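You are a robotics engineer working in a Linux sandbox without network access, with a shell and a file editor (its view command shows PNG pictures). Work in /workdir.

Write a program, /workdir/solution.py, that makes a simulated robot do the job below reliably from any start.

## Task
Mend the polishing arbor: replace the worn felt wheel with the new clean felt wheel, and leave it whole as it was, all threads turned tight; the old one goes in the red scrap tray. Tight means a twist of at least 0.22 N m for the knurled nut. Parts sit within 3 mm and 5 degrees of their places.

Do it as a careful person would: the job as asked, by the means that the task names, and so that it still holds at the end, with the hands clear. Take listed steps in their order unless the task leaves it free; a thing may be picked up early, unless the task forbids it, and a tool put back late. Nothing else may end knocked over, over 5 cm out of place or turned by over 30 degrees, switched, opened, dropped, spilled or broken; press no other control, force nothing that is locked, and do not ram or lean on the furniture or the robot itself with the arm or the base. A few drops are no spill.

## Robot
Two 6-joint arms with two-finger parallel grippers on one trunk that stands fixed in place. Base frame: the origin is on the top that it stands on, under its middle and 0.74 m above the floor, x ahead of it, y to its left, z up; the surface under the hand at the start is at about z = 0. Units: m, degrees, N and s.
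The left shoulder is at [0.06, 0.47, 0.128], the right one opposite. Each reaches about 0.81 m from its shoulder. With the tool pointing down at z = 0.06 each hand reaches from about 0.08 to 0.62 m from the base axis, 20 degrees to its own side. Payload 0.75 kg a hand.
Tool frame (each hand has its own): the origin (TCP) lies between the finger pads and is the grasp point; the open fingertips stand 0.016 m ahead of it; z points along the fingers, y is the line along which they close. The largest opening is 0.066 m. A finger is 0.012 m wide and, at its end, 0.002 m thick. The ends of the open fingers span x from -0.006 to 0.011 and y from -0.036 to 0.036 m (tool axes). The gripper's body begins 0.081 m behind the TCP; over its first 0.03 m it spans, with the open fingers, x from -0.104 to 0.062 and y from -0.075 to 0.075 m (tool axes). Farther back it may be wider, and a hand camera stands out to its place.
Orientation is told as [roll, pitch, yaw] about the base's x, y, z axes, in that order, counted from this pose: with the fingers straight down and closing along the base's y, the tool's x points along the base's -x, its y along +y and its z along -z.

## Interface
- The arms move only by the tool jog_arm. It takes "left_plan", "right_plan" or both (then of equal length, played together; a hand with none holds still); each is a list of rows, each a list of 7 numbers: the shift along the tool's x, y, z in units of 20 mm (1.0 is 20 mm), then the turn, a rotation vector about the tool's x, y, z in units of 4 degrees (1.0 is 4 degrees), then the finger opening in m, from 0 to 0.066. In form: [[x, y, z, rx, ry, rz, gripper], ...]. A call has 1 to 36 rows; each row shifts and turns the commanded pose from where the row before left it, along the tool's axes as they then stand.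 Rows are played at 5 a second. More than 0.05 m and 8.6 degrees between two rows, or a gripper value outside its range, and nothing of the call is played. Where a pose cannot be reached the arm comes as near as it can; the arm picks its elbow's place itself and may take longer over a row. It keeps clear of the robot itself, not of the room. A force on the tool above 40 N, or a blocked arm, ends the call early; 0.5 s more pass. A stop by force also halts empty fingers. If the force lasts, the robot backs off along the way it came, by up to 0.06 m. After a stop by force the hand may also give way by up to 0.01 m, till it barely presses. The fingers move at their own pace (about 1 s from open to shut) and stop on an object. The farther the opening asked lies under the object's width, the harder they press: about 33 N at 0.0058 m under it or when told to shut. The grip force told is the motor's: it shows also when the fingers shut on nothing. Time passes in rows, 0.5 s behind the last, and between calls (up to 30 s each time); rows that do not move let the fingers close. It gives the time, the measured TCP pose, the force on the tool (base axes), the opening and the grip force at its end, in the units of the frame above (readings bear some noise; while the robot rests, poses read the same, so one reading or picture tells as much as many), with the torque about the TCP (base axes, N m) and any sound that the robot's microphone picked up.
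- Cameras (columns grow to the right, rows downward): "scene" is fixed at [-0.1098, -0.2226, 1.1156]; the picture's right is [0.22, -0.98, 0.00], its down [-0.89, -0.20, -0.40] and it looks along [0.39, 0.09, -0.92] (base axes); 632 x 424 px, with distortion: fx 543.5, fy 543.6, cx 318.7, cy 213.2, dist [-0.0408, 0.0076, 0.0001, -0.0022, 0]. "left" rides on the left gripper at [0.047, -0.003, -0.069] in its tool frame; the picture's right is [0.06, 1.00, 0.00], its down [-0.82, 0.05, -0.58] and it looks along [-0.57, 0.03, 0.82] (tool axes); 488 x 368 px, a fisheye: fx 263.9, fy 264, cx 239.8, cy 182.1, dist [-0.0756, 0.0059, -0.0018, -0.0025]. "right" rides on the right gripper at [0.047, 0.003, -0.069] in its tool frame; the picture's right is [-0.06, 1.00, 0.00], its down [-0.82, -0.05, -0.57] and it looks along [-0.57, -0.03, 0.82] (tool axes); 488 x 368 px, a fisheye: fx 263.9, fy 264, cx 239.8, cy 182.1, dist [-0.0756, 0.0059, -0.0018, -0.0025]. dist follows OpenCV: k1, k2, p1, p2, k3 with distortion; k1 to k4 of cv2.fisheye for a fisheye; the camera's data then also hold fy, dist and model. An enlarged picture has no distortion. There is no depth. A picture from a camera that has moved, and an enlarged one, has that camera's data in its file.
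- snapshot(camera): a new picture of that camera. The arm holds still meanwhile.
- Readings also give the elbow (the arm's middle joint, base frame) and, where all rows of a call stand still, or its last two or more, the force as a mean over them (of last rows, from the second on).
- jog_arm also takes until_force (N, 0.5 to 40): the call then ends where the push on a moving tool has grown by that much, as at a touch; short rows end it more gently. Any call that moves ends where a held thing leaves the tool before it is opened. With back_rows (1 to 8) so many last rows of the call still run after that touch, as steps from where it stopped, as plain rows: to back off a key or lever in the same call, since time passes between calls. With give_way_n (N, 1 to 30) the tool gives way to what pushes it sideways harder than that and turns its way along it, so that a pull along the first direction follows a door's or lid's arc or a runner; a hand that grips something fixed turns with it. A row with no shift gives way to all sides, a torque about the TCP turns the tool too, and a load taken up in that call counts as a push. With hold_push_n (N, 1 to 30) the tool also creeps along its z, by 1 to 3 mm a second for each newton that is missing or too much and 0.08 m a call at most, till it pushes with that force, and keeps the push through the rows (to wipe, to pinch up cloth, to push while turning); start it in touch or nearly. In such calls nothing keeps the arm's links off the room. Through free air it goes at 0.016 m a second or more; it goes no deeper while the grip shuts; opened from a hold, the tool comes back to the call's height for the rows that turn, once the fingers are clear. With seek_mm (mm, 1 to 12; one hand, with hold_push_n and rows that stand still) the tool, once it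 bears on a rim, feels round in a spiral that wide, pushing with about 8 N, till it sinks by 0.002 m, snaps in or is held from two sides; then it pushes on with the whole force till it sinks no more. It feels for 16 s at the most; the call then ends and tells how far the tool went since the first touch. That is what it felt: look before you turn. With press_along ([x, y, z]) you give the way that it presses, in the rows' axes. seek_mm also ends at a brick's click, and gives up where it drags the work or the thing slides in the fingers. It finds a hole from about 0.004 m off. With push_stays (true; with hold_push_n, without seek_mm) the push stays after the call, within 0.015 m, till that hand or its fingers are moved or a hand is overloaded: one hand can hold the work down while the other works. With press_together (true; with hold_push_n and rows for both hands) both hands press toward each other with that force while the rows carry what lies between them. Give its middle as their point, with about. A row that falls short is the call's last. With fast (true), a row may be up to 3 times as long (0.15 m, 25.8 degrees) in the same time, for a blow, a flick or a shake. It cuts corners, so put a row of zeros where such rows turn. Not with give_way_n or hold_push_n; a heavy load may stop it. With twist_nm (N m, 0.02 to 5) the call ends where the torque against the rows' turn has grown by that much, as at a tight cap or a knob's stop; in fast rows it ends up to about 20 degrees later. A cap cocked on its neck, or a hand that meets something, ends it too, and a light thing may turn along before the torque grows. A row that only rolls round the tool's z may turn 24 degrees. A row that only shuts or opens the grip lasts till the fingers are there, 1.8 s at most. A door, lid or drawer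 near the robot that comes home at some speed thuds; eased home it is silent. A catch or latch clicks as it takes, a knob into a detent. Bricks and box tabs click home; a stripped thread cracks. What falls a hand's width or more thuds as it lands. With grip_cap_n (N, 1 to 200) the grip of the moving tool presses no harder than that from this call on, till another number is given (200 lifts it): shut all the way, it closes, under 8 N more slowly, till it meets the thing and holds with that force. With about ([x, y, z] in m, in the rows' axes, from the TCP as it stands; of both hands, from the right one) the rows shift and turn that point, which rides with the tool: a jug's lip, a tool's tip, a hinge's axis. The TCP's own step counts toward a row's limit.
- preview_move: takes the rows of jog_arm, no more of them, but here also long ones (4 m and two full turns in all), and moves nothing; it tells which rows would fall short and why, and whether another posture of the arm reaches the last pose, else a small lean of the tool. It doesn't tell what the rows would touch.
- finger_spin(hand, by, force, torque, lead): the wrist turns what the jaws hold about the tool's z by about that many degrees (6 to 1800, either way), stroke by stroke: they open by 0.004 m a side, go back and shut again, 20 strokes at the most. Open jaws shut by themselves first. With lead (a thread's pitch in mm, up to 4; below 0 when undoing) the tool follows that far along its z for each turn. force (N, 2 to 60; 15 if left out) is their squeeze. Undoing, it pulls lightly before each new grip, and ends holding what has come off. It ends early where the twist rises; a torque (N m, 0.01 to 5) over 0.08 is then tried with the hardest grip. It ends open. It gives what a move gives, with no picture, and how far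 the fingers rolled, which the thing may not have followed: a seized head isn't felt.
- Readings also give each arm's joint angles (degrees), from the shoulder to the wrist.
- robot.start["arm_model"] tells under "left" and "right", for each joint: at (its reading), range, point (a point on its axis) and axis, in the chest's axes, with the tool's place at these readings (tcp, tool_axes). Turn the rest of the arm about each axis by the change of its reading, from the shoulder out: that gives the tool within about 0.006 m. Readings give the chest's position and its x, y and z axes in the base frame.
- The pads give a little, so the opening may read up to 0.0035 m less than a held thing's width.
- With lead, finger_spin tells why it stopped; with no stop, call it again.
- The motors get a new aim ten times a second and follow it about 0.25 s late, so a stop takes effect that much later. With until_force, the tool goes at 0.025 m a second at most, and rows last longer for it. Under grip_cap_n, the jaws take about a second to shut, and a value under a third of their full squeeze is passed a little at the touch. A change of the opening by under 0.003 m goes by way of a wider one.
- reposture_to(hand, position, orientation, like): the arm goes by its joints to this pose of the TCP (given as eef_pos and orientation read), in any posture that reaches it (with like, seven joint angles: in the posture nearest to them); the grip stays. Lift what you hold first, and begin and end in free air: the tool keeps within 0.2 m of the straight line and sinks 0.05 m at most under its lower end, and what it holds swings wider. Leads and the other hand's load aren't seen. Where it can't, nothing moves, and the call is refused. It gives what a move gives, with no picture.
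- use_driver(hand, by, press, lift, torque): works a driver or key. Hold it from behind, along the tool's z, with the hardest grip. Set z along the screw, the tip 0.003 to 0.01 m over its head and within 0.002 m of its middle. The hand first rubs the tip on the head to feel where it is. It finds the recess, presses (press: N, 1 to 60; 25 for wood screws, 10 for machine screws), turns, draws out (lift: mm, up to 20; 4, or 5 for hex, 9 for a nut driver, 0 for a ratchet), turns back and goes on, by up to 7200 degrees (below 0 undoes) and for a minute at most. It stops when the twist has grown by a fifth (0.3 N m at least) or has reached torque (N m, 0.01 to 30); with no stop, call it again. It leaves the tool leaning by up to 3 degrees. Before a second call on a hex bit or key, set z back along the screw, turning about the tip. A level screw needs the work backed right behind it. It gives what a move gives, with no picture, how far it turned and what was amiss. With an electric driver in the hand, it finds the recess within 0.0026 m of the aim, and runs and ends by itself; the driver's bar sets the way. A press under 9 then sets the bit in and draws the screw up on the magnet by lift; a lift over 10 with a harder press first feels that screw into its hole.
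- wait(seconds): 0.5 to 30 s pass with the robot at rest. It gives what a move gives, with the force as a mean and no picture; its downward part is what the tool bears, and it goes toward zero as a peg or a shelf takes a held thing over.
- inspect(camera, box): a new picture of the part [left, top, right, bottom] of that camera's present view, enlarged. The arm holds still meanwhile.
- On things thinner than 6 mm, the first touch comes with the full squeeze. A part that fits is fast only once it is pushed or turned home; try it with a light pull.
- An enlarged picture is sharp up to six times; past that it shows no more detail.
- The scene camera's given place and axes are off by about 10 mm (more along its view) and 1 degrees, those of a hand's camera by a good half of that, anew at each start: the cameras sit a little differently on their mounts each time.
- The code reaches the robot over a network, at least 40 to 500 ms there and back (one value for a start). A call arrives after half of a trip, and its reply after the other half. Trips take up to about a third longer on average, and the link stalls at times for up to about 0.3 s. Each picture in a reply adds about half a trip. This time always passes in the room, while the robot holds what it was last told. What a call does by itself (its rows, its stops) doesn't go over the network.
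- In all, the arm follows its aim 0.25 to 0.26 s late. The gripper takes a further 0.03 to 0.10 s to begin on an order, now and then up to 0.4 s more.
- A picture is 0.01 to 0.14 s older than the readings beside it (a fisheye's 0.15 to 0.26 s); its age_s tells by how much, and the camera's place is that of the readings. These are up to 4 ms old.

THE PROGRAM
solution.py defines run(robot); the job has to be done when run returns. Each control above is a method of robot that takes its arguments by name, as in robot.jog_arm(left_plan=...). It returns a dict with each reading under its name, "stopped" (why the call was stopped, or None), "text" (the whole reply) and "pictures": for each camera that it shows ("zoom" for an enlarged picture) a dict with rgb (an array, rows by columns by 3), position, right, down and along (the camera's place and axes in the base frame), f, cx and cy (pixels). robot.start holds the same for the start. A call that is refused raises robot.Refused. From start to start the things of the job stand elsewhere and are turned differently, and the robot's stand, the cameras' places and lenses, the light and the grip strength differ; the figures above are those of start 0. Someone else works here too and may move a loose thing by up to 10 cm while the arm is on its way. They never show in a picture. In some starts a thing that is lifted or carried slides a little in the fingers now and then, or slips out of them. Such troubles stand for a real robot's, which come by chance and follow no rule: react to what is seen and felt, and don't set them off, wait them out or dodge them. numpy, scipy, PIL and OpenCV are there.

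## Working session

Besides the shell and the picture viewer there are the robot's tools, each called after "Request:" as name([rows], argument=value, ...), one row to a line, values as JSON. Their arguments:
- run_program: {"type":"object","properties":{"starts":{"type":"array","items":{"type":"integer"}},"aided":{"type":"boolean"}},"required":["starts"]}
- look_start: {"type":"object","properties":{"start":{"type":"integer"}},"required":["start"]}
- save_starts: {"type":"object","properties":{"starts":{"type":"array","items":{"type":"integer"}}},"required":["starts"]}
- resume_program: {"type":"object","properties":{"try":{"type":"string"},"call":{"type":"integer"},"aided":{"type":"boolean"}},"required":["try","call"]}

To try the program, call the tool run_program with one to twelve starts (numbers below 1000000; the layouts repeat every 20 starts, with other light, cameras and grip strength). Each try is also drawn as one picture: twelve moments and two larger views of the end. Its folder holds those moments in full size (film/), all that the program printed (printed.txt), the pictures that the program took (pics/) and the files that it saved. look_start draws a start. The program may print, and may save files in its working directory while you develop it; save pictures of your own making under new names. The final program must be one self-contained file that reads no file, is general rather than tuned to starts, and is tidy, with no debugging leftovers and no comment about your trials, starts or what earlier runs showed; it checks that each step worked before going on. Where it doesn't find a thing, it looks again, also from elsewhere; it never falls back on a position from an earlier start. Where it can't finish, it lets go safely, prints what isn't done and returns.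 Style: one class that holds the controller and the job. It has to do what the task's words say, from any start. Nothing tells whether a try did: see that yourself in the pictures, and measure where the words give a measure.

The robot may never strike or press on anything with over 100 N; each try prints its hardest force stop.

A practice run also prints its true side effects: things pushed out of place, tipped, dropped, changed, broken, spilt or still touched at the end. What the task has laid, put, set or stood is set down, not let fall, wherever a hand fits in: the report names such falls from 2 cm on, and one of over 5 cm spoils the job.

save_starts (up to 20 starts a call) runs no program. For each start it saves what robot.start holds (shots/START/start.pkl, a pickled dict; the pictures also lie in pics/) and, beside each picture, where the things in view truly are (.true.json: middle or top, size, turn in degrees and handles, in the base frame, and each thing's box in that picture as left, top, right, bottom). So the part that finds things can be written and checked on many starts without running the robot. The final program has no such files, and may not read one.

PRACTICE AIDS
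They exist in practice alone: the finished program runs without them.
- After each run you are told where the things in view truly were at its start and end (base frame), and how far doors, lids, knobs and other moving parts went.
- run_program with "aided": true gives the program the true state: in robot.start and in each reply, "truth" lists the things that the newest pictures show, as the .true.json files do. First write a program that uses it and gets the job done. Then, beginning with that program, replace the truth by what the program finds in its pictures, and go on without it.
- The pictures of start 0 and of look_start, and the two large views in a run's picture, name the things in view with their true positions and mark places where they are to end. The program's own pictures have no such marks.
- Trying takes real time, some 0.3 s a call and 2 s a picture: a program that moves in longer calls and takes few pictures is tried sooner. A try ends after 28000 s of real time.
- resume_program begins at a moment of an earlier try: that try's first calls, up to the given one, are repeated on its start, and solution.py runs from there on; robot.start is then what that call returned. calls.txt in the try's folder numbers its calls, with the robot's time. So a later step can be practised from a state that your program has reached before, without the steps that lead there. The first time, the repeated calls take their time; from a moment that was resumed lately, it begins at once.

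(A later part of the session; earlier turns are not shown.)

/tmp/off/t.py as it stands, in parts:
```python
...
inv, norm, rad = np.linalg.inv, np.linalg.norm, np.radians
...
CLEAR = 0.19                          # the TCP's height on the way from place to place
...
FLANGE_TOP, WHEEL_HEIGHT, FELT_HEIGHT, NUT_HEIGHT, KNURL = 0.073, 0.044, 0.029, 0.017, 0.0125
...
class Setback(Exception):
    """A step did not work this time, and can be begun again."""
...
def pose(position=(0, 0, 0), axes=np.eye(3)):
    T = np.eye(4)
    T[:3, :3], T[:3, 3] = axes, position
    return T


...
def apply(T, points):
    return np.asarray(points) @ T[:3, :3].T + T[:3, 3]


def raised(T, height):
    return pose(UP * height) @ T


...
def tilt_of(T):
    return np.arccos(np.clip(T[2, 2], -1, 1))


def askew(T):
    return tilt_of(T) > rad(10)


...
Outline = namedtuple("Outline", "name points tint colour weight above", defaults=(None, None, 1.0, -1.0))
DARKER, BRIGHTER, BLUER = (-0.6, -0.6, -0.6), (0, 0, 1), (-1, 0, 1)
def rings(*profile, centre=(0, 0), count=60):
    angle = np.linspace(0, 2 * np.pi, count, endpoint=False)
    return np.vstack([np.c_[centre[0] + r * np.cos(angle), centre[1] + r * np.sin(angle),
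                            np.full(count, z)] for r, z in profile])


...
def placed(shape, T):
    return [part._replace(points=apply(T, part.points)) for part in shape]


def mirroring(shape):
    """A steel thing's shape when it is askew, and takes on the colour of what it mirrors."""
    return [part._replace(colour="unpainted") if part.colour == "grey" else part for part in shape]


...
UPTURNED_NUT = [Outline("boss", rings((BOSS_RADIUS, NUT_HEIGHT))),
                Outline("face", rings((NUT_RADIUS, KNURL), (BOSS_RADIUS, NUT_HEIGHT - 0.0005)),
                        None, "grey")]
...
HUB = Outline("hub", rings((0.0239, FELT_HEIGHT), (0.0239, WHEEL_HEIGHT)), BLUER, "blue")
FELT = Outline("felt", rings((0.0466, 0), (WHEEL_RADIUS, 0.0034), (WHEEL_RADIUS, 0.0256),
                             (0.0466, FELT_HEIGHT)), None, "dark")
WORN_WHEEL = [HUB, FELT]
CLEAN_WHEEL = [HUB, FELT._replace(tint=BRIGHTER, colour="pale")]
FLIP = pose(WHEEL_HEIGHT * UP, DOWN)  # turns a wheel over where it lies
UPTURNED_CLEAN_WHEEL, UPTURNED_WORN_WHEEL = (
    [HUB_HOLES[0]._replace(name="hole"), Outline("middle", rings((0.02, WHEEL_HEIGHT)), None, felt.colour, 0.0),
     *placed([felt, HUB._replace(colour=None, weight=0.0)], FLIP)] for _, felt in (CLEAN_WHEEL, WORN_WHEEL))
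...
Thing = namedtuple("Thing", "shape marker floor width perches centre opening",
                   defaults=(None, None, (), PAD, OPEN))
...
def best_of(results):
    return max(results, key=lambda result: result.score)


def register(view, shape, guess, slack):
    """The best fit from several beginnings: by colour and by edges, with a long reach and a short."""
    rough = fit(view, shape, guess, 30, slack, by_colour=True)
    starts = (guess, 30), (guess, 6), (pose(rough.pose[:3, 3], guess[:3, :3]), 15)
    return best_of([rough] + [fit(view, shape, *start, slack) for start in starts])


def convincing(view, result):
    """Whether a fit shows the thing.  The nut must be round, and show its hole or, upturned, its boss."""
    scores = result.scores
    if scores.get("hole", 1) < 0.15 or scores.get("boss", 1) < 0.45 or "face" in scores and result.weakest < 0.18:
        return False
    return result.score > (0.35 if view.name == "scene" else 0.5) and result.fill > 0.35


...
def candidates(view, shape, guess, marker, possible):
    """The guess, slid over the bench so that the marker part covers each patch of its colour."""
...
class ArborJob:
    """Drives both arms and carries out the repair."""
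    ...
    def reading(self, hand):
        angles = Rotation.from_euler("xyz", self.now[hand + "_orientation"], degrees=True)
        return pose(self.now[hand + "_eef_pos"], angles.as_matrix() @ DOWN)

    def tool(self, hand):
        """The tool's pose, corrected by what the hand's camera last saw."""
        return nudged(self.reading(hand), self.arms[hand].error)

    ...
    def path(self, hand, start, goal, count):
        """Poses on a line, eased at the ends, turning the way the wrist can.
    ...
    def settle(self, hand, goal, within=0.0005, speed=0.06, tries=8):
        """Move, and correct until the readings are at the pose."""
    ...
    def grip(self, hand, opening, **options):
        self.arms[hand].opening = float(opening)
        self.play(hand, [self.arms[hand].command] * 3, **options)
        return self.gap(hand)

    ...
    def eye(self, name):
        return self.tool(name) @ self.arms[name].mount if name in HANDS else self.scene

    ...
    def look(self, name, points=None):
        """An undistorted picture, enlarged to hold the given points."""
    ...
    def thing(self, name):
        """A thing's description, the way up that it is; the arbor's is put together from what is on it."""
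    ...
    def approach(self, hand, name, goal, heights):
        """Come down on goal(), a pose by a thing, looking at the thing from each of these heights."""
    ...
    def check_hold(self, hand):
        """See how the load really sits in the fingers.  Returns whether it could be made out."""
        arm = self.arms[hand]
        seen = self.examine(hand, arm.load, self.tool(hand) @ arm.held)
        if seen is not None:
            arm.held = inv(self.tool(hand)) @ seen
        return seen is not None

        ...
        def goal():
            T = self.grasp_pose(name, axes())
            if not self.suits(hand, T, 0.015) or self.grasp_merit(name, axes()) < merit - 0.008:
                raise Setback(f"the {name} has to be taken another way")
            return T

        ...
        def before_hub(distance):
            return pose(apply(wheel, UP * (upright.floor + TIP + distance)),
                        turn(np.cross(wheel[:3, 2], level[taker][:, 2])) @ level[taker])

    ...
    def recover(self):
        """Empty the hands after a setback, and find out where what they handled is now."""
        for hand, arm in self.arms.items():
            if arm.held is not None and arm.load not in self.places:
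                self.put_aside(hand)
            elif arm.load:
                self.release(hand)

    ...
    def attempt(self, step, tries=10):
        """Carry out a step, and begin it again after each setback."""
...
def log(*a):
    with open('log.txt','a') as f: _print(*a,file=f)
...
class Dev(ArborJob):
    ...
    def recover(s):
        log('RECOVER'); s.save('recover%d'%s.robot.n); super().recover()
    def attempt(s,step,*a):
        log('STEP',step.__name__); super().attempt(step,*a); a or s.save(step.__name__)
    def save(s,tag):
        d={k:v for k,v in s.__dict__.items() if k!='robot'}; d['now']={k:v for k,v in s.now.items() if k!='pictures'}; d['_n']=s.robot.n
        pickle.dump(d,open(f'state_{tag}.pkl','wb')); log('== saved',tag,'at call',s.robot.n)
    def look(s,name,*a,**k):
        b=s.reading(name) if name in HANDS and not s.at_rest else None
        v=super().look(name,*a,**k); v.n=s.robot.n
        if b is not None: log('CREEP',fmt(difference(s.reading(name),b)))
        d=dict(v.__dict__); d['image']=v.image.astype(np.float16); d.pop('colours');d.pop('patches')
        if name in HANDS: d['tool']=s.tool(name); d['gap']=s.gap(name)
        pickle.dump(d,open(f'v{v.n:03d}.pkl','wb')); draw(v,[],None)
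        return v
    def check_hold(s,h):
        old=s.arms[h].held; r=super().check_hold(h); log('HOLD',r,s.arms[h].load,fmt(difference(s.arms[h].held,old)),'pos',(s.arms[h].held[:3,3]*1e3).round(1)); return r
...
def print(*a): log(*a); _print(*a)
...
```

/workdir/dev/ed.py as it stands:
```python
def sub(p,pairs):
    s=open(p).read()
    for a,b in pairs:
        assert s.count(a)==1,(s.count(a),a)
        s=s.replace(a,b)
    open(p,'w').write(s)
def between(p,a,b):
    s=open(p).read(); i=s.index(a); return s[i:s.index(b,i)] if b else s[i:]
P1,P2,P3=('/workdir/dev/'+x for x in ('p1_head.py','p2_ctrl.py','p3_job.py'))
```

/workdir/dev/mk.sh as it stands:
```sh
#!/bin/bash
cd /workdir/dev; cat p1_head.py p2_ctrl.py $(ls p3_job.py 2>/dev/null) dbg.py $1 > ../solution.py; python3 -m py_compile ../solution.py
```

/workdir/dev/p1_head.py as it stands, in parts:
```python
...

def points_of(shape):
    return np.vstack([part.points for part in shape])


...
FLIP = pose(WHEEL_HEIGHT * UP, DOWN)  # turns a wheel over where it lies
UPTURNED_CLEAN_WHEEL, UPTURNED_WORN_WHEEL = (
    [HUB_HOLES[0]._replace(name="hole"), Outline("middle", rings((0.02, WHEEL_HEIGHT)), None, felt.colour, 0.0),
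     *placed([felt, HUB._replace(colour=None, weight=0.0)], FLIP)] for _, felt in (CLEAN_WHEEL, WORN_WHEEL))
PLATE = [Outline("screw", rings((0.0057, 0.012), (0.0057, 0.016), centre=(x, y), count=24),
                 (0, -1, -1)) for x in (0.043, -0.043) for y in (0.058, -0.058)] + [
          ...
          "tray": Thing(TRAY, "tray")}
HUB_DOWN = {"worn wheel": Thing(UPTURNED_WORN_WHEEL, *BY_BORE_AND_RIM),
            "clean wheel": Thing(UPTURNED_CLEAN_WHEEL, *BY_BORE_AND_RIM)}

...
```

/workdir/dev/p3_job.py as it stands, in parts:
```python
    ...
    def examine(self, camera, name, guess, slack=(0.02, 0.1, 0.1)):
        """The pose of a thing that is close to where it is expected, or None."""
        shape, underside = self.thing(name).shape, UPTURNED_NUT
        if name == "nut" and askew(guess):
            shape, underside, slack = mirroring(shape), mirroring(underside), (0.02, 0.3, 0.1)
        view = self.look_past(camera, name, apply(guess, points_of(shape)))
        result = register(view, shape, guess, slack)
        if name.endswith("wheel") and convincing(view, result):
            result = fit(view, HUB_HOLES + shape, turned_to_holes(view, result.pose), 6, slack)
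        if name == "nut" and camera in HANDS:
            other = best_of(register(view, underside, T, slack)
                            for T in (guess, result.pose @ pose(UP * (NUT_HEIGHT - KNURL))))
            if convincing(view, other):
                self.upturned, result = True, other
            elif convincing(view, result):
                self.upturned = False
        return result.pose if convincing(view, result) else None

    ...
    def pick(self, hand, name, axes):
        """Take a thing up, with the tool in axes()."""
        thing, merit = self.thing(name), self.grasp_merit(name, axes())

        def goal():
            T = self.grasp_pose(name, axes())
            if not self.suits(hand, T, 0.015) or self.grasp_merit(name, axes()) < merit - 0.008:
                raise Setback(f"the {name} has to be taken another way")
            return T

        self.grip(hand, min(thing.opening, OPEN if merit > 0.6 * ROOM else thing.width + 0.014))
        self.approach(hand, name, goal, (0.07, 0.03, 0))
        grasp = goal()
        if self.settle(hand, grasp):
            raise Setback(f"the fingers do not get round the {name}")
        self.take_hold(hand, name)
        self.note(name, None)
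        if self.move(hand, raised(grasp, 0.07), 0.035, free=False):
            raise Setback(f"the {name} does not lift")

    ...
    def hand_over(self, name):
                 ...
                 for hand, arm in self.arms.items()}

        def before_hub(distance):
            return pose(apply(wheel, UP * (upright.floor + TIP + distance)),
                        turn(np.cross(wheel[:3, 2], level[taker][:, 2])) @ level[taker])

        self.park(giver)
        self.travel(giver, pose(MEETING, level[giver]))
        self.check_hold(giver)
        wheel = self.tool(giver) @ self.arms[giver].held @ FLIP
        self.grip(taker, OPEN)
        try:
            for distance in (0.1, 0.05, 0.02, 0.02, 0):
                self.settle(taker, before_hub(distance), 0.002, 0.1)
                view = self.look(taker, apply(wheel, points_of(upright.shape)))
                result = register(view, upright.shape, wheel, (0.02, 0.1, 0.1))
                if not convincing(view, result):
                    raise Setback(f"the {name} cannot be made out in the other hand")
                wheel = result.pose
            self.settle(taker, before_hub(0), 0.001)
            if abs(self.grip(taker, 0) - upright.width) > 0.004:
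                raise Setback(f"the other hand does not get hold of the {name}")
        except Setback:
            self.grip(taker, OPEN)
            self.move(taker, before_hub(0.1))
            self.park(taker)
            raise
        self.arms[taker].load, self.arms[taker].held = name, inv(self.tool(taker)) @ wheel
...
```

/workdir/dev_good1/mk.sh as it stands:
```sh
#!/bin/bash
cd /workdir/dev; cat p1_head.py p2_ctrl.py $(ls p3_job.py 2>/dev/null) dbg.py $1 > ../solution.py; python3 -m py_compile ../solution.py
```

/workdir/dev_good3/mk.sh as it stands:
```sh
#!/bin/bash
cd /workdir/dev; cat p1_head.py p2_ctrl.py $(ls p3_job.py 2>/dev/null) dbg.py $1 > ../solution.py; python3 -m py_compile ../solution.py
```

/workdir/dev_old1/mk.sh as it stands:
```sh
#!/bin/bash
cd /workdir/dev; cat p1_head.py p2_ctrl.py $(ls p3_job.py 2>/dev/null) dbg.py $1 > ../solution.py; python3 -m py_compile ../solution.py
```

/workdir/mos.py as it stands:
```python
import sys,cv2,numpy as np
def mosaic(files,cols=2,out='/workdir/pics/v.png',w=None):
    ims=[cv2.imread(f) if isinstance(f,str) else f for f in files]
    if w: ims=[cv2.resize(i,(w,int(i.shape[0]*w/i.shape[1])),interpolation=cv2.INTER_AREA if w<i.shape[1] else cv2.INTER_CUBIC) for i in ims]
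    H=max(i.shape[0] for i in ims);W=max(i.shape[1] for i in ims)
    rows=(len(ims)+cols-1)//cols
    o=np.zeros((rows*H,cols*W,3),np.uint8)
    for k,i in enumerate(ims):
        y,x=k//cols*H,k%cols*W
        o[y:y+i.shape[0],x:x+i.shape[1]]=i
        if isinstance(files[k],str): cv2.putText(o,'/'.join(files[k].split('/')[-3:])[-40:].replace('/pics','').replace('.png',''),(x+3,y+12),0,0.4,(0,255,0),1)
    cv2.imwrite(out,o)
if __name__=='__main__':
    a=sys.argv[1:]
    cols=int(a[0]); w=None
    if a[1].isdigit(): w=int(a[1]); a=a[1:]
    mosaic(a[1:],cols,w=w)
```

View /workdir/pics/v.png

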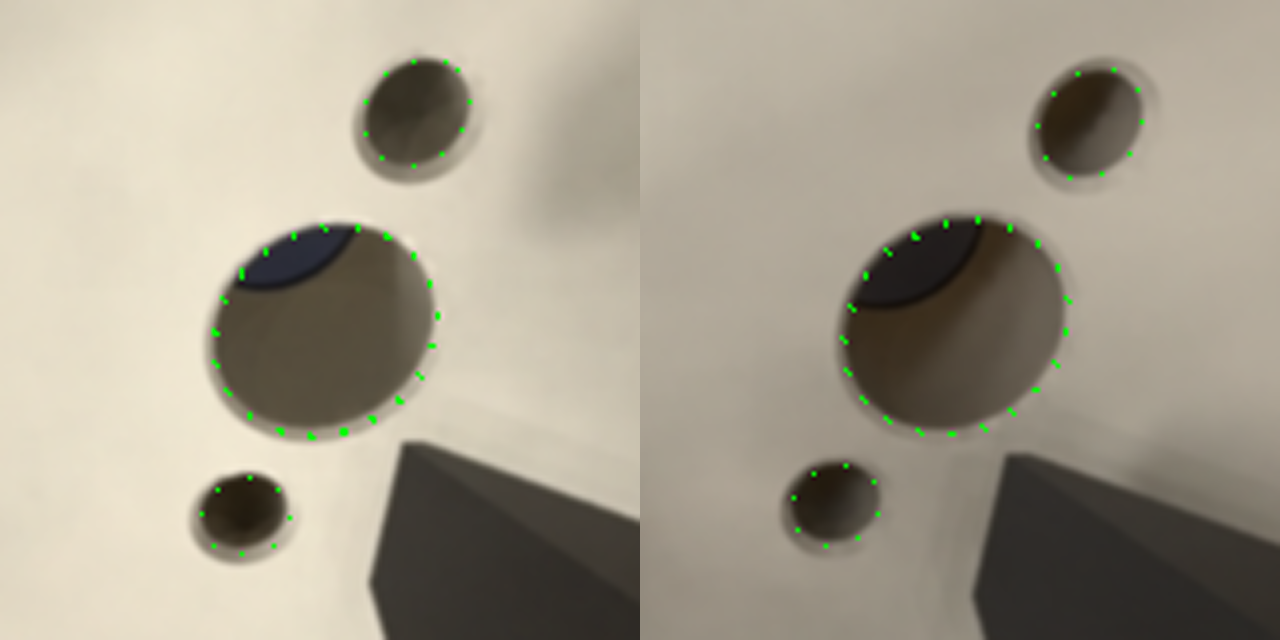

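```bash
cd /workdir/dev; python3 - <<'EOF'
from ed import *
sub(P1,[
(between(P1,'UPTURNED_CLEAN_WHEEL, UPTURNED_WORN_WHEEL = (','PLATE = [Outline("screw"'),
'''HELD_OUT_WHEEL = [HUB, FELT._replace(colour=None)]  # in the shade, and not against the bench
'''),
('''def points_of(shape):''','''def underside(wheel):
    """A wheel's shape when it lies hub down."""
    hub, felt = placed(wheel, FLIP)
    return [Outline("hole", rings((0.0079, WHEEL_HEIGHT)), DARKER),
            Outline("middle", rings((0.02, WHEEL_HEIGHT)), None, felt.colour, 0.0),
            felt, Outline("hub", hub.points, weight=0.0)]


def points_of(shape):'''),
('Thing(UPTURNED_WORN_WHEEL,','Thing(underside(WORN_WHEEL),'),
('Thing(UPTURNED_CLEAN_WHEEL,','Thing(underside(CLEAN_WHEEL),'),
])
sub(P3,[
('''        shape, underside = self.thing(name).shape, UPTURNED_NUT
        if name == "nut" and askew(guess):
            shape, underside, slack = mirroring(shape), mirroring(underside), (0.02, 0.3, 0.1)
''','''        shape, upturned = self.thing(name).shape, UPTURNED_NUT
        if name == "nut" and askew(guess):
            shape, upturned, slack = mirroring(shape), mirroring(upturned), (0.02, 0.3, 0.1)
'''),
('register(view, underside, T, slack)','register(view, upturned, T, slack)'),
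('''        self.approach(hand, name, goal, (0.07, 0.03, 0))
        grasp = goal()
        if self.settle(hand, grasp):
''','''        last = 0.02 if name in self.hub_down else 0  # a finger that enters the bore hides it
        self.approach(hand, name, goal, (0.07, 0.03, last))
        grasp = goal()
        if any(self.settle(hand, raised(grasp, height)) for height in np.arange(last, -0.001, -0.005)):
'''),
('''        self.check_hold(giver)
        wheel =''','''        wheel ='''),
(between(P3,'                view = self.look(taker, apply(wheel','            self.settle(taker, before_hub(0), 0.001)'),
'''                view = self.look(taker)
                view.camera = inv(wheel) @ view.camera  # as if the wheel stood on the bench
                fits = [register(view, HELD_OUT_WHEEL, T, (0.02, 0.1, 0.1))
                        for T in candidates(view, HELD_OUT_WHEEL, np.eye(4), "hub", lambda points: True)]
                if not fits or not convincing(view, best_of(fits)):
                    raise Setback(f"the {name} cannot be made out in the other hand")
                wheel = wheel @ best_of(fits).pose
'''),
])
EOF
cat > e30.py <<'EOF'
def run(robot):
    s=Dev(robot,'/workdir/runs/063_start7115/state_recover187.pkl')
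    s.recover()
    try: s.attempt(s.mount_clean_wheel,3)
    except Trouble as e: print(e)
EOF
cat > lg.sh <<'EOF'
#!/bin/bash
# compact log: best fit per view
grep -v -E "^CREEP" $1/log.txt | awk '/fit v/{ if($2!=last && best) print bl; if($2!=last){best=0}; last=$2; if($3+0>=best){best=$3+0.001; bl=$0}; next} {if(best) print bl; best=0; print}' | sed -E 's/ jog_ar//; s/moved mm//; s/  +/ /g' | cut -c1-170
EOF
chmod +x lg.sh; ./mk.sh e30.py
```

```text
(no output)
```

Request:
resume_program(try="063_start7115", call=187)

```text
start 7115: the program ran to its end; ended at 486 s after 181 calls; force stops 0; side effects: none; picture: runs/065_start7115/film.png
truly, at the start (base frame, m): clean felt wheel middle [0.106, 0.134, 0.022], turned -170.0 degrees; knurled nut middle [0.205, -0.03, 0.126], turned -90.0 degrees; worn felt wheel middle [0.205, -0.03, 0.095], turned -90.0 degrees; felt scrap top [0.21, -0.26, 0.004], turned -93.0 degrees; leaflet middle [0.482, 0.013, 0.133], turned -99.0 degrees; red scrap tray middle [0.21, -0.26, 0.015], turned -93.0 degrees
truly, at the end (base frame, m): clean felt wheel middle [0.205, -0.03, 0.095], turned 90.0 degrees; knurled nut middle [0.037, -0.205, 0.009], turned -86.0 degrees; worn felt wheel middle [0.216, -0.268, 0.026], turned -111.0 degrees; felt scrap top [0.21, -0.26, 0.004], turned -93.0 degrees; red scrap tray middle [0.21, -0.26, 0.015], turned -93.0 degrees; leaflet middle [0.482, 0.013, 0.133], turned -99.0 degrees
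```

```bash
cd /workdir/runs; ../dev/lg.sh 065_start7115 | sed -n '19,85p'; cd 065_start7115; ls v*_right.png | head -8
```

```text
 fit v208 0.84 hole:0.46 felt:0.90 fill 0.80 -4.0 -2.2 14.4 deg -0.2 0.8 -0.5
NOTE clean wheel [112.2 -33.5 0. ] tilt 0.0 yaw -96.8 
STEP mount_clean_wheel
#209 290s r 3 [ 310.9 -406.8 239.3] [-1.4, -4.4, 15.2] F [1.5, 0.0, 0.6] M -0.01 g 0.0509 0.1 
#210 295s r 18 [127.1 -58.6 182.4] [-4.7, -22.9, 36.3] F [0.0, -7.9, -1.9] M -0.01 g 0.0509 0.0 
#211 296s r 3 [127.7 -57.1 122.3] [-4.3, -23.4, 36.1] F [-0.9, 0.5, 3.9] M -0.11 g 0.0509 0.0 
 fit v213 0.80 hole:0.38 felt:0.89 fill 0.84 -5.9 5.2 5.7 deg 1.6 0.8 -0.8
NOTE clean wheel [106.3 -27.9 5.3] tilt 2.4 yaw -95.5 
#214 299s r 2 [123.3 -55.3 85.9] [-1.5, -23.8, 34.7] F [0.3, 1.9, 3.3] M -0.09 g 0.0509 0.0 
 fit v216 0.84 hole:0.18 felt:0.95 fill 0.88 0.0 0.0 -0.0 deg -0.9 0.3 0.2
NOTE clean wheel [105.3 -29.1 4.9] tilt 2.6 yaw -95.0 
 fit v219 0.81 hole:0.09 felt:0.92 fill 0.88 -1.0 -0.8 0.6 deg -1.3 0.9 1.4
 fit v220 0.87 hole:0.30 felt:0.94 fill 0.80 1.1 2.4 0.6 deg -1.1 0.9 -1.3
 fit v221 0.84 hole:0.15 felt:0.94 fill 0.87 -0.0 0.0 0.2 deg -0.1 0.1 0.3
NOTE clean wheel [104.5 -29.1 5.3] tilt 2.6 yaw -96.0 
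#234 316s r 3 [119.2 -56.2 55.8] [-0.9, -23.7, 34.8] F [-1.2, 0.4, 6.6] M -0.09 g 0.0435 32.5 
#235 319s r 11 [117.8 -57.5 119.6] [-1.2, -23.5, 34.8] F [1.0, 1.7, -7.2] M 0.14 g 0.0435 32.6 
#236 320s r 3 [115.4 -54.8 181.4] [-1.5, -23.4, 35.3] F [0.8, 1.5, -5.2] M 0.09 g 0.0437 32.3 
#237 325s r 19 [ 307.4 -404.3 235.9] [-1.1, -4.7, 15.6] F [-4.0, -0.5, -5.8] M -0.03 g 0.0437 32.3 
#238 330s r 23 [293.2 -2.8 286.1] [-74.1, -84.5, 164.6] F [-4.4, -5.5, -1.0] M -0.17 g 0.0435 30.8 
#239 331s l 3 [302.1 402.5 243.7] [-1.2, -2.2, -19.0] F [0.5, -0.5, -0.2] M -0.01 g 0.0659 0.1 
#240 337s l 26 [263.1 140.8 232.8] [178.6, -70.2, 84.8] F [-5.6, 2.5, 3.2] M 0.04 g 0.0659 0.1 
 fit v245 0.80 hub:0.81 felt:0.79 fill 0.73 -5.8 -0.7 -6.2 deg -2.9 8.9 0.1
#246 343s l 5 [286.1 101.9 278. ] [-179.5, -77.9, 88.2] F [-0.2, 0.0, -6.5] M -0.09 g 0.0659 0.1 
 fit v249 0.74 hub:0.55 felt:0.85 fill 0.76 -0.4 -0.7 -1.4 deg -1.5 1.0 -1.5
#250 347s l 2 [285.2 66.9 283.4] [178.7, -79.6, 90.0] F [-5.2, 5.9, -0.1] M -0.23 g 0.0659 0.0 
 fit v252 0.87 hub:0.78 felt:0.92 fill 0.76 -0.0 -0.0 0.1 deg 0.5 -1.6 0.6
 fit v255 0.83 hub:0.76 felt:0.87 fill 0.75 -1.6 -2.6 3.1 deg 0.2 -0.0 1.4
 fit v258 0.86 hub:0.80 felt:0.91 fill 0.77 -0.4 -0.8 0.5 deg 0.3 -0.7 2.4
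#262 357s l 3 [283. 48.7 290.6] [177.8, -77.1, 89.8] F [5.4, -4.3, 0.5] M 0.07 g 0.0475 32.5 
#264 360s r 3 [294.5 -0.8 288.9] [-78.8, -84.5, 169.2] F [-2.6, -3.6, -2.9] M 0.03 g 0.0513 0.0 
#265 361s r 3 [296.5 -60. 293.8] [-85.6, -84.2, 175.9] F [5.6, 5.8, -1.4] M -0.22 g 0.0513 0.0 
#266 366s r 23 [ 309.6 -407.4 234.8] [-1.4, -3.4, 15.3] F [-4.7, -1.9, -4.2] M 0.04 g 0.0513 0.1 
#267 372s l 25 [305. 399.5 234.3] [-0.5, -0.4, -19.4] F [-7.0, 1.4, -0.4] M 0.06 g 0.0475 32.9 
#268 376s l 11 [216.3 196. 191.1] [1.5, -0.2, -65.1] F [-1.5, 3.7, 1.2] M 0.01 g 0.0475 33.1 
#269 377s l 5 [217.8 192.5 118.5] [0.9, -0.6, -64.7] F [0.1, -0.9, 3.4] M -0.01 g 0.0475 32.7 
 fit v272 0.91 hub:0.85 felt:0.94 fill 0.84 0.4 0.2 0.1 deg -0.1 0.1 0.1
HOLD True clean wheel mm -0.1 0.4 -0.1 deg 0.0 -0.3 12.5 pos [ 0.5 -0.2 47.8]
#273 381s l 3 [217.6 191.9 64.9] [0.8, -0.6, -64.8] F [0.7, -1.8, 2.7] M 0.02 g 0.0475 32.8 
LOWER clean wheel 14.4/2(-0.6,0.5) 10.3/2(-0.7,0.5) 8.7/2(-0.0,0.5) 5.3/3(0.0,0.4) 1.8/4(-0.6,0.4) -0.2/8(-0.4,0.3) -0.3/13(-0.7,0.3)
NOTE clean wheel [220.7 199.4 -0.1] tilt 0.2 yaw -119.9 
#282 389s l 3 [216.7 193.5 47.7] [0.9, -0.1, -65.0] F [-1.3, 3.1, -0.6] M 0.04 g 0.0662 0.0 
#283 390s l 5 [215.5 193.8 83.6] [0.6, 0.3, -65.0] F [0.0, -0.6, -5.5] M 0.0 g 0.0662 0.1 
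 fit v285 0.91 hub:0.85 felt:0.94 fill 0.83 -0.0 0.0 0.0 deg 0.1 0.6 -0.4
NOTE clean wheel [219.4 200.2 -0.7] tilt 0.6 yaw -120.3 
#286 395s l 6 [212.1 194.6 190.4] [0.6, 0.4, -65.1] F [-0.8, 1.3, -5.1] M 0.01 g 0.0662 0.0 
#287 397s l 11 [206.1 -30.2 196.2] [1.0, -7.6, -78.8] F [-4.1, 14.0, -5.6] M 0.04 g 0.0662 0.1 
 fit v289 0.76 stud:0.10 flange:0.89 screw:0.80 plate:0.78 fill 0.95 0.0 -0.1 -0.1 deg -0.1 0.0 0.0
 fit v292 0.77 stud:0.07 flange:0.88 screw:0.80 plate:0.83 fill 0.95 -0.1 -0.0 0.2 deg 0.0 0.0 0.1
#293 404s l 3 [206.1 -31.2 180.6] [1.0, -7.8, -78.9] F [4.0, -15.1, 2.3] M -0.02 g 0.0662 0.0 
#295 407s l 11 [213.8 193.9 195.5] [1.0, -9.4, -108.6] F [3.8, -7.3, 2.1] M 0.05 g 0.0662 0.0 
#296 409s l 5 [216.9 195.8 119.1] [0.4, -8.4, -108.8] F [0.1, -0.9, 4.7] M -0.05 g 0.0662 0.1 
 fit v298 0.88 hub:0.87 felt:0.89 fill 0.78 1.5 -0.9 0.2 deg -0.4 -0.9 0.1
NOTE clean wheel [220.9 199.4 -0.6] tilt 0.8 yaw -120.2 
#299 412s l 2 [218.2 192.9 78.5] [1.2, -8.1, -108.8] F [1.2, -1.2, 3.2] M 0.01 g 0.0662 0.1 
 fit v301 0.01 felt:0.02 fill 0.00 -3.5 -11.9 7.6 deg -0.2 2.8 2.3
 fit v302 0.54 hub:0.50 felt:0.56 fill 0.75 -3.2 -7.0 -2.4 deg 14.3 -2.4 -6.8
 fit v303 0.33 hub:0.18 felt:0.44 fill 0.75 -0.1 -0.8 -0.7 deg 0.4 0.1 -0.3
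 fit v302 0.35 hub:0.44 felt:0.29 fill 0.03 -2.9 16.6 4.3 deg -1.3 0.1 -6.9
#304 416s l 2 [214.6 196.8 114. ] [1.1, -8.4, -108.9] F [-0.4, 1.1, -5.6] M 0.05 g 0.0662 0.1 
 fit v306 0.02 hub:0.05 felt:0.00 fill 0.00 10.4 1.3 4.7 deg -0.5 -0.8 -1.0
 fit v307 0.55 hub:0.30 felt:0.70 fill 0.76 -2.9 -9.6 -4.6 deg 8.7 -3.7 18.4
 fit v308 0.38 hub:0.38 felt:0.38 fill 0.78 1.2 15.0 11.5 deg 3.5 -0.1 12.0
 fit v307 0.49 hub:0.69 felt:0.35 fill 0.04 -5.3 7.6 2.6 deg -0.7 0.6 -17.8
#309 421s l 5 [213.7 196.2 189.3] [1.2, -8.3, -108.8] F [0.8, -0.7, -5.4] M 0.0 g 0.0662 0.1 
#310 425s l 18 [306.9 400.4 239.4] [-0.7, -0.8, -19.7] F [-0.6, 0.1, -4.8] M -0.01 g 0.0662 0.1 
 fit v312 0.76 hub:0.79 felt:0.74 fill 0.78 3.1 2.8 -13.8 deg -0.1 0.6 5.4
v213_right.png
v216_right.png
v219_right.png
v220_right.png
v221_right.png
```

View /workdir/runs/065_start7115/film.png

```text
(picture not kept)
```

```bash
cd /workdir/dev; cat > e31.py <<'EOF'
class Drop(Dev):
    budget={'nut':0,'worn wheel':1,'clean wheel':1}
    def setup(s):
        s.rng=np.random.default_rng(int(abs(s.now['left_eef_pos'][0]*1e4)+abs(s.lenses['scene']['position'][0])*1e7)); s.left=dict(s.budget)
    def travel(s,hand,goal):
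        arm=s.arms[hand]
        if arm.held is not None and arm.load not in s.places and s.left[arm.load]>0 and arm.load not in s.hub_down:
            here=s.tool(hand); arbor=s.places['arbor'][:3,3]
            ends=sorted((here,goal),key=lambda T:norm((T[:3,3]-arbor)[:2]))
            d=(ends[1]-ends[0])[:3,3]*[1,1,0]; u=d/(norm(d)+1e-9)
            if norm(d)>0.05:
                off=s.rng.uniform(0.008,0.04); way=1 if arm.load=='worn wheel' else -1
                p=ends[0][:3,3]+off*u; p[2]=CLEAR
                moving=s.rng.random()<0.6
                super().travel(hand,pose(p-way*u*0.04*moving,ends[0][:3,:3]))
                s.left[arm.load]-=1
                print('INJECT',arm.load,'off %.0f'%(off*1e3),'moving' if moving else 'still')
                arm.held=None
                step=arm.command[:3,:3].T@(way*u*0.012*moving)/0.02
                rows=[[*step,0,0,0,g] for g in (0,0,0.058,0.058,0.058)]
                s.now=s.robot.jog_arm(**{hand+'_plan':[[float(x) for x in r] for r in rows]})
                arm.command=s.reading(hand) if s.now['stopped'] else pose(way*u*0.06*moving)@arm.command
                s.at_rest=False; s.grip(hand,0)
                raise Setback('dropped on purpose')
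        super().travel(hand,goal)
    def hand_over(s,name): print('HANDOVER'); super().hand_over(name)
    def pick(s,hand,name,axes):
        T=s.places[name]
        if name in s.hub_down or tilt_of(T)>rad(6): print('PICK',name,'hub down' if name in s.hub_down else '',(T[:3,3]*1e3).round(),'tilt %.0f'%np.degrees(tilt_of(T)))
        super().pick(hand,name,axes)
    def fit_nut(s): pass
    def attempt(s,step,*a): 
        log('STEP',step.__name__); ArborJob.attempt(s,step,*(a or (7,))); a or s.save(step.__name__)
def run(robot):
    s=Drop(robot); s.setup(); s.run()
EOF
./mk.sh e31.py; cd ../runs; du -sh . ; find 0[0-2]* -name 'v*.pkl' -delete; df -h . | tail -1
```

```text
59G	.
/dev/vda        252G   56G   26G  69% /
```

Request:
run_program(starts=[0,1,2,3,4,5,6,7,8,9])

```text
start 0: the program ran to its end; ended at 695 s after 501 calls; force stops 0; side effects: felt worn was dropped, not set down; picture: runs/066_start0/film.png
truly, at the start (base frame, m): clean felt wheel middle [0.128, 0.16, 0.022], turned -9.0 degrees; knurled nut middle [0.305, 0.12, 0.126], turned -90.0 degrees; worn felt wheel middle [0.305, 0.12, 0.095], turned -90.0 degrees; felt scrap top [0.31, -0.11, 0.004], turned -93.0 degrees; leaflet middle [0.537, 0.221, 0.133], turned -86.0 degrees
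truly, at the end (base frame, m): clean felt wheel middle [0.128, 0.16, 0.022], turned -9.0 degrees; knurled nut middle [0.299, 0.36, 0.009], turned -75.0 degrees; worn felt wheel middle [0.356, 0.003, 0.029], turned 101.0 degrees; felt scrap top [0.31, -0.112, 0.004], turned -94.0 degrees; leaflet middle [0.537, 0.221, 0.133], turned -86.0 degrees; red scrap tray middle [0.31, -0.112, 0.015], turned -94.0 degrees
INJECT worn wheel off 13 still
Setback: dropped on purpose.
PICK worn wheel hub down [396.   4.  18.] tilt 17
Stopped: the worn wheel is nowhere to be seen. Not done: put the worn wheel in the tray; mount the clean wheel; put on the nut and tighten it.

start 1: the program ran to its end; ended at 1997 s after 1214 calls; force stops 0; side effects: felt worn was dropped, not set down; picture: runs/066_start1/film.png
truly, at the start (base frame, m): clean felt wheel middle [0.343, 0.282, 0.022], turned 26.0 degrees; knurled nut middle [0.255, 0.07, 0.126], turned -90.0 degrees; worn felt wheel middle [0.255, 0.07, 0.095], turned -90.0 degrees; felt scrap top [0.26, -0.16, 0.004], turned -93.0 degrees; red scrap tray middle [0.26, -0.16, 0.015], turned -93.0 degrees; leaflet middle [0.549, 0.107, 0.133], turned -89.0 degrees
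truly, at the end (base frame, m): clean felt wheel middle [0.343, 0.282, 0.022], turned 26.0 degrees; knurled nut middle [0.029, 0.196, 0.009], turned -137.0 degrees; worn felt wheel middle [0.264, -0.048, 0.029], turned 96.0 degrees; felt scrap top [0.26, -0.163, 0.004], turned -93.0 degrees; red scrap tray middle [0.26, -0.163, 0.015], turned -93.0 degrees; leaflet middle [0.549, 0.107, 0.133], turned -89.0 degrees
INJECT worn wheel off 27 still
Setback: dropped on purpose.
PICK worn wheel hub down [268. -49.  10.] tilt 14
Setback: the hand could not be brought to the worn wheel.
PICK worn wheel hub down [268. -49.  10.] tilt 14
Setback: the hand could not be brought to the worn wheel.
PICK worn wheel hub down [268. -49.   9.] tilt 14
Stopped: the worn wheel is nowhere to be seen. Not done: put the worn wheel in the tray; mount the clean wheel; put on the nut and tighten it.

start 2: the program ran to its end; ended at 453 s after 265 calls; force stops 0; side effects: felt worn was dropped, not set down; picture: runs/066_start2/film.png
truly, at the start (base frame, m): clean felt wheel middle [0.218, 0.199, 0.022], turned -32.0 degrees; knurled nut middle [0.305, -0.03, 0.126], turned -90.0 degrees; worn felt wheel middle [0.305, -0.03, 0.095], turned -90.0 degrees; felt scrap top [0.31, -0.26, 0.004], turned -93.0 degrees; red scrap tray middle [0.31, -0.26, 0.015], turned -93.0 degrees; leaflet middle [0.578, -0.105, 0.133], turned -83.0 degrees
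truly, at the end (base frame, m): clean felt wheel middle [0.218, 0.199, 0.022], turned -32.0 degrees; knurled nut middle [0.142, -0.178, 0.009], turned -100.0 degrees; worn felt wheel middle [0.305, -0.147, 0.029], turned 90.0 degrees; felt scrap top [0.31, -0.263, 0.004], turned -93.0 degrees; red scrap tray middle [0.31, -0.263, 0.015], turned -93.0 degrees; leaflet middle [0.578, -0.105, 0.133], turned -83.0 degrees
INJECT worn wheel off 35 still
Setback: dropped on purpose.
Stopped: the worn wheel is nowhere to be seen. Not done: put the worn wheel in the tray; mount the clean wheel; put on the nut and tighten it.

start 3: the program ran to its end; ended at 527 s after 381 calls; force stops 0; side effects: none; picture: runs/066_start3/film.png
truly, at the start (base frame, m): clean felt wheel middle [0.392, 0.153, 0.022], turned -141.0 degrees; knurled nut middle [0.305, 0.02, 0.126], turned -90.0 degrees; worn felt wheel middle [0.305, 0.02, 0.095], turned -90.0 degrees; felt scrap top [0.31, -0.21, 0.004], turned -93.0 degrees; red scrap tray middle [0.31, -0.21, 0.015], turned -93.0 degrees; leaflet middle [0.603, -0.027, 0.133], turned -91.0 degrees
truly, at the end (base frame, m): clean felt wheel middle [0.305, 0.02, 0.095], turned -90.0 degrees; knurled nut middle [0.195, 0.215, 0.009], turned -81.0 degrees; worn felt wheel middle [0.31, -0.209, 0.026], turned -72.0 degrees; felt scrap top [0.311, -0.209, 0.004], turned -93.0 degrees; red scrap tray middle [0.311, -0.209, 0.015], turned -93.0 degrees
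INJECT worn wheel off 25 moving
Setback: dropped on purpose.
INJECT clean wheel off 12 moving
Setback: dropped on purpose.
HANDOVER
PICK clean wheel hub down [373. 131.   0.] tilt 0
Done: the clean wheel is on, its nut is tight, and the worn wheel is in the tray.

start 4: the program ran to its end; ended at 554 s after 324 calls; force stops 0; side effects: none; picture: runs/066_start4/film.png
truly, at the start (base frame, m): clean felt wheel middle [0.318, 0.204, 0.022], turned -82.0 degrees; knurled nut middle [0.305, 0.02, 0.126], turned -90.0 degrees; worn felt wheel middle [0.305, 0.02, 0.095], turned -90.0 degrees; felt scrap top [0.31, -0.21, 0.004], turned -93.0 degrees; red scrap tray middle [0.31, -0.21, 0.015], turned -93.0 degrees; leaflet middle [0.567, 0.08, 0.133], turned -91.0 degrees
truly, at the end (base frame, m): clean felt wheel middle [0.309, 0.093, 0.053], turned -89.0 degrees; knurled nut middle [0.118, 0.16, 0.009], turned -135.0 degrees; worn felt wheel middle [0.312, -0.204, 0.026], turned -105.0 degrees; felt scrap top [0.312, -0.208, 0.004], turned -93.0 degrees; red scrap tray middle [0.312, -0.208, 0.015], turned -93.0 degrees; leaflet middle [0.567, 0.08, 0.133], turned -91.0 degrees
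INJECT worn wheel off 24 moving
Setback: dropped on purpose.
INJECT clean wheel off 37 moving
Setback: dropped on purpose.
Stopped: the clean wheel is nowhere to be seen. Not done: mount the clean wheel; put on the nut and tighten it.

start 5: the program ran to its end; ended at 651 s after 402 calls; force stops 0; side effects: none; picture: runs/066_start5/film.png
truly, at the start (base frame, m): clean felt wheel middle [0.23, 0.154, 0.022], turned -129.0 degrees; knurled nut middle [0.205, -0.03, 0.126], turned -90.0 degrees; worn felt wheel middle [0.205, -0.03, 0.095], turned -90.0 degrees; felt scrap top [0.21, -0.26, 0.004], turned -93.0 degrees; leaflet middle [0.46, 0.096, 0.133], turned -80.0 degrees; red scrap tray middle [0.21, -0.26, 0.015], turned -93.0 degrees
truly, at the end (base frame, m): clean felt wheel middle [0.218, 0.046, 0.052], turned -86.0 degrees; knurled nut middle [0.043, -0.197, 0.009], turned -71.0 degrees; worn felt wheel middle [0.213, -0.26, 0.026], turned 19.0 degrees; felt scrap top [0.212, -0.262, 0.004], turned -93.0 degrees; red scrap tray middle [0.212, -0.262, 0.015], turned -93.0 degrees; leaflet middle [0.46, 0.096, 0.133], turned -80.0 degrees
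Setback: the nut slipped out of the fingers.
INJECT worn wheel off 16 moving
Setback: dropped on purpose.
INJECT clean wheel off 29 moving
Setback: dropped on purpose.
Stopped: the clean wheel is nowhere to be seen. Not done: mount the clean wheel; put on the nut and tighten it.
While clearing the hands: the clean wheel is nowhere to be seen.

start 6: the program ran to its end; ended at 615 s after 457 calls; force stops 0; side effects: none; picture: runs/066_start6/film.png
truly, at the start (base frame, m): clean felt wheel middle [0.35, 0.181, 0.022], turned 0.0 degrees; knurled nut middle [0.255, -0.03, 0.126], turned -90.0 degrees; worn felt wheel middle [0.255, -0.03, 0.095], turned -90.0 degrees; felt scrap top [0.26, -0.26, 0.004], turned -93.0 degrees; red scrap tray middle [0.26, -0.26, 0.015], turned -93.0 degrees; leaflet middle [0.542, 0.009, 0.133], turned -98.0 degrees
truly, at the end (base frame, m): clean felt wheel middle [0.255, -0.03, 0.095], turned -90.0 degrees; knurled nut middle [0.085, -0.208, 0.009], turned -89.0 degrees; worn felt wheel middle [0.255, -0.263, 0.026], turned 107.0 degrees; felt scrap top [0.26, -0.263, 0.004], turned -92.0 degrees; red scrap tray middle [0.26, -0.263, 0.015], turned -92.0 degrees
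INJECT worn wheel off 39 moving
Setback: dropped on purpose.
PICK worn wheel hub down [ 192. -142.    7.] tilt 12
INJECT clean wheel off 16 moving
Setback: dropped on purpose.
HANDOVER
PICK clean wheel hub down [296.  93.   0.] tilt 0
Done: the clean wheel is on, its nut is tight, and the worn wheel is in the tray.

start 7: the program ran to its end; ended at 526 s after 382 calls; force stops 0; side effects: none; picture: runs/066_start7/film.png
truly, at the start (base frame, m): clean felt wheel middle [0.156, 0.314, 0.022], turned 44.0 degrees; knurled nut middle [0.255, 0.07, 0.126], turned -90.0 degrees; worn felt wheel middle [0.255, 0.07, 0.095], turned -90.0 degrees; felt scrap top [0.26, -0.16, 0.004], turned -93.0 degrees; leaflet middle [0.441, 0.186, 0.133], turned -94.0 degrees; red scrap tray middle [0.26, -0.16, 0.015], turned -93.0 degrees
truly, at the end (base frame, m): clean felt wheel middle [0.255, 0.07, 0.095], turned 90.0 degrees; knurled nut middle [0.096, 0.181, 0.009], turned -130.0 degrees; worn felt wheel middle [0.261, -0.157, 0.026], turned -77.0 degrees; felt scrap top [0.261, -0.158, 0.004], turned -93.0 degrees; leaflet middle [0.441, 0.186, 0.133], turned -94.0 degrees; red scrap tray middle [0.261, -0.158, 0.015], turned -93.0 degrees
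INJECT worn wheel off 24 moving
Setback: dropped on purpose.
INJECT clean wheel off 26 moving
Setback: dropped on purpose.
HANDOVER
PICK clean wheel hub down [199. 212.   2.] tilt 0
Done: the clean wheel is on, its nut is tight, and the worn wheel is in the tray.

start 8: the program ran to its end; ended at 395 s after 294 calls; force stops 0; side effects: none; picture: runs/066_start8/film.png
truly, at the start (base frame, m): clean felt wheel middle [0.356, 0.221, 0.022], turned -49.0 degrees; knurled nut middle [0.305, 0.02, 0.126], turned -90.0 degrees; worn felt wheel middle [0.305, 0.02, 0.095], turned -90.0 degrees; felt scrap top [0.31, -0.21, 0.004], turned -93.0 degrees; red scrap tray middle [0.31, -0.21, 0.015], turned -93.0 degrees; leaflet middle [0.599, 0.102, 0.133], turned -90.0 degrees
truly, at the end (base frame, m): clean felt wheel middle [0.305, 0.02, 0.095], turned -90.0 degrees; knurled nut middle [0.127, 0.152, 0.009], turned -118.0 degrees; worn felt wheel middle [0.312, -0.209, 0.026], turned -109.0 degrees; felt scrap top [0.311, -0.208, 0.004], turned -93.0 degrees; red scrap tray middle [0.311, -0.208, 0.015], turned -93.0 degrees; leaflet middle [0.599, 0.102, 0.133], turned -90.0 degrees
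INJECT worn wheel off 32 moving
Setback: dropped on purpose.
INJECT clean wheel off 35 moving
Setback: dropped on purpose.
PICK clean wheel  [315.  98.  22.] tilt 26
Done: the clean wheel is on, its nut is tight, and the worn wheel is in the tray.

start 9: the program ran to its end; ended at 1359 s after 1024 calls; force stops 0; side effects: none; picture: runs/066_start9/film.png
truly, at the start (base frame, m): clean felt wheel middle [0.338, 0.172, 0.022], turned -17.0 degrees; knurled nut middle [0.305, 0.02, 0.126], turned -90.0 degrees; worn felt wheel middle [0.305, 0.02, 0.095], turned -90.0 degrees; felt scrap top [0.31, -0.21, 0.004], turned -93.0 degrees; red scrap tray middle [0.31, -0.21, 0.015], turned -93.0 degrees; leaflet middle [0.559, 0.044, 0.133], turned -87.0 degrees
truly, at the end (base frame, m): clean felt wheel middle [0.305, 0.02, 0.095], turned -89.0 degrees; knurled nut middle [0.146, 0.184, 0.009], turned -125.0 degrees; worn felt wheel middle [0.313, -0.21, 0.026], turned 60.0 degrees; felt scrap top [0.312, -0.21, 0.004], turned -93.0 degrees; red scrap tray middle [0.312, -0.21, 0.015], turned -93.0 degrees
INJECT worn wheel off 23 still
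Setback: dropped on purpose.
PICK worn wheel hub down [ 296. -101.   -3.] tilt 13
Setback: the hand could not be brought to the worn wheel.
PICK worn wheel hub down [ 296. -106.    9.] tilt 14
Setback: the hand could not be brought to the worn wheel.
PICK worn wheel hub down [ 299. -102.    0.] tilt 0
Setback: the worn wheel has to be taken another way.
PICK worn wheel hub down [ 299. -100.    6.] tilt 12
INJECT clean wheel off 31 moving
Setback: dropped on purpose.
HANDOVER
PICK clean wheel hub down [341. 160.   0.] tilt 0
Setback: the clean wheel slipped out of the fingers.
HANDOVER
PICK clean wheel hub down [351. 127.   0.] tilt 0
Setback: the clean wheel slipped out of the fingers.
Done: the clean wheel is on, its nut is tight, and the worn wheel is in the tray.
```

```bash
cd /workdir/runs; python3 - <<'EOF'
import cv2,glob,sys
sys.path.insert(0,'/workdir')
from mos import mosaic
ims=[]
for s in (0,1,2,4,5,9):
    fs=sorted(glob.glob(f'066_start{s}/v*_scene.png'),key=lambda f:int(f.split('/v')[1].split('_')[0]))
    print(s,len(fs),[f.split('/')[1] for f in fs[7:14]])
EOF
```

```text
0 26 ['v155_scene.png', 'v156_scene.png', 'v157_scene.png', 'v246_scene.png', 'v247_scene.png', 'v263_scene.png', 'v264_scene.png']
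1 98 ['v157_scene.png', 'v158_scene.png', 'v159_scene.png', 'v224_scene.png', 'v225_scene.png', 'v226_scene.png', 'v258_scene.png']
2 16 ['v171_scene.png', 'v172_scene.png', 'v173_scene.png', 'v242_scene.png', 'v243_scene.png', 'v244_scene.png', 'v245_scene.png']
4 18 ['v234_scene.png', 'v235_scene.png', 'v236_scene.png', 'v237_scene.png', 'v238_scene.png', 'v311_scene.png', 'v312_scene.png']
5 28 ['v156_scene.png', 'v157_scene.png', 'v242_scene.png', 'v243_scene.png', 'v244_scene.png', 'v245_scene.png', 'v313_scene.png']
9 47 ['v166_scene.png', 'v167_scene.png', 'v168_scene.png', 'v169_scene.png', 'v204_scene.png', 'v205_scene.png', 'v229_scene.png']
```

```bash
cd /workdir/runs; python3 - <<'EOF'
import cv2,glob,sys,numpy as np
sys.path.insert(0,'/workdir')
from mos import mosaic
ims=[]
for s,n in ((0,155),(1,157),(2,171),(4,234),(5,242),(9,166)):
    im=cv2.imread(f'066_start{s}/v{n}_scene.png'); c=im[60:260,180:480]
    c=cv2.resize(c,(540,360),interpolation=cv2.INTER_CUBIC); cv2.putText(c,f'{s}',(3,14),0,0.5,(0,255,0),1); ims.append(c)
mosaic(ims,3)
EOF
```

```text
(no output)
```

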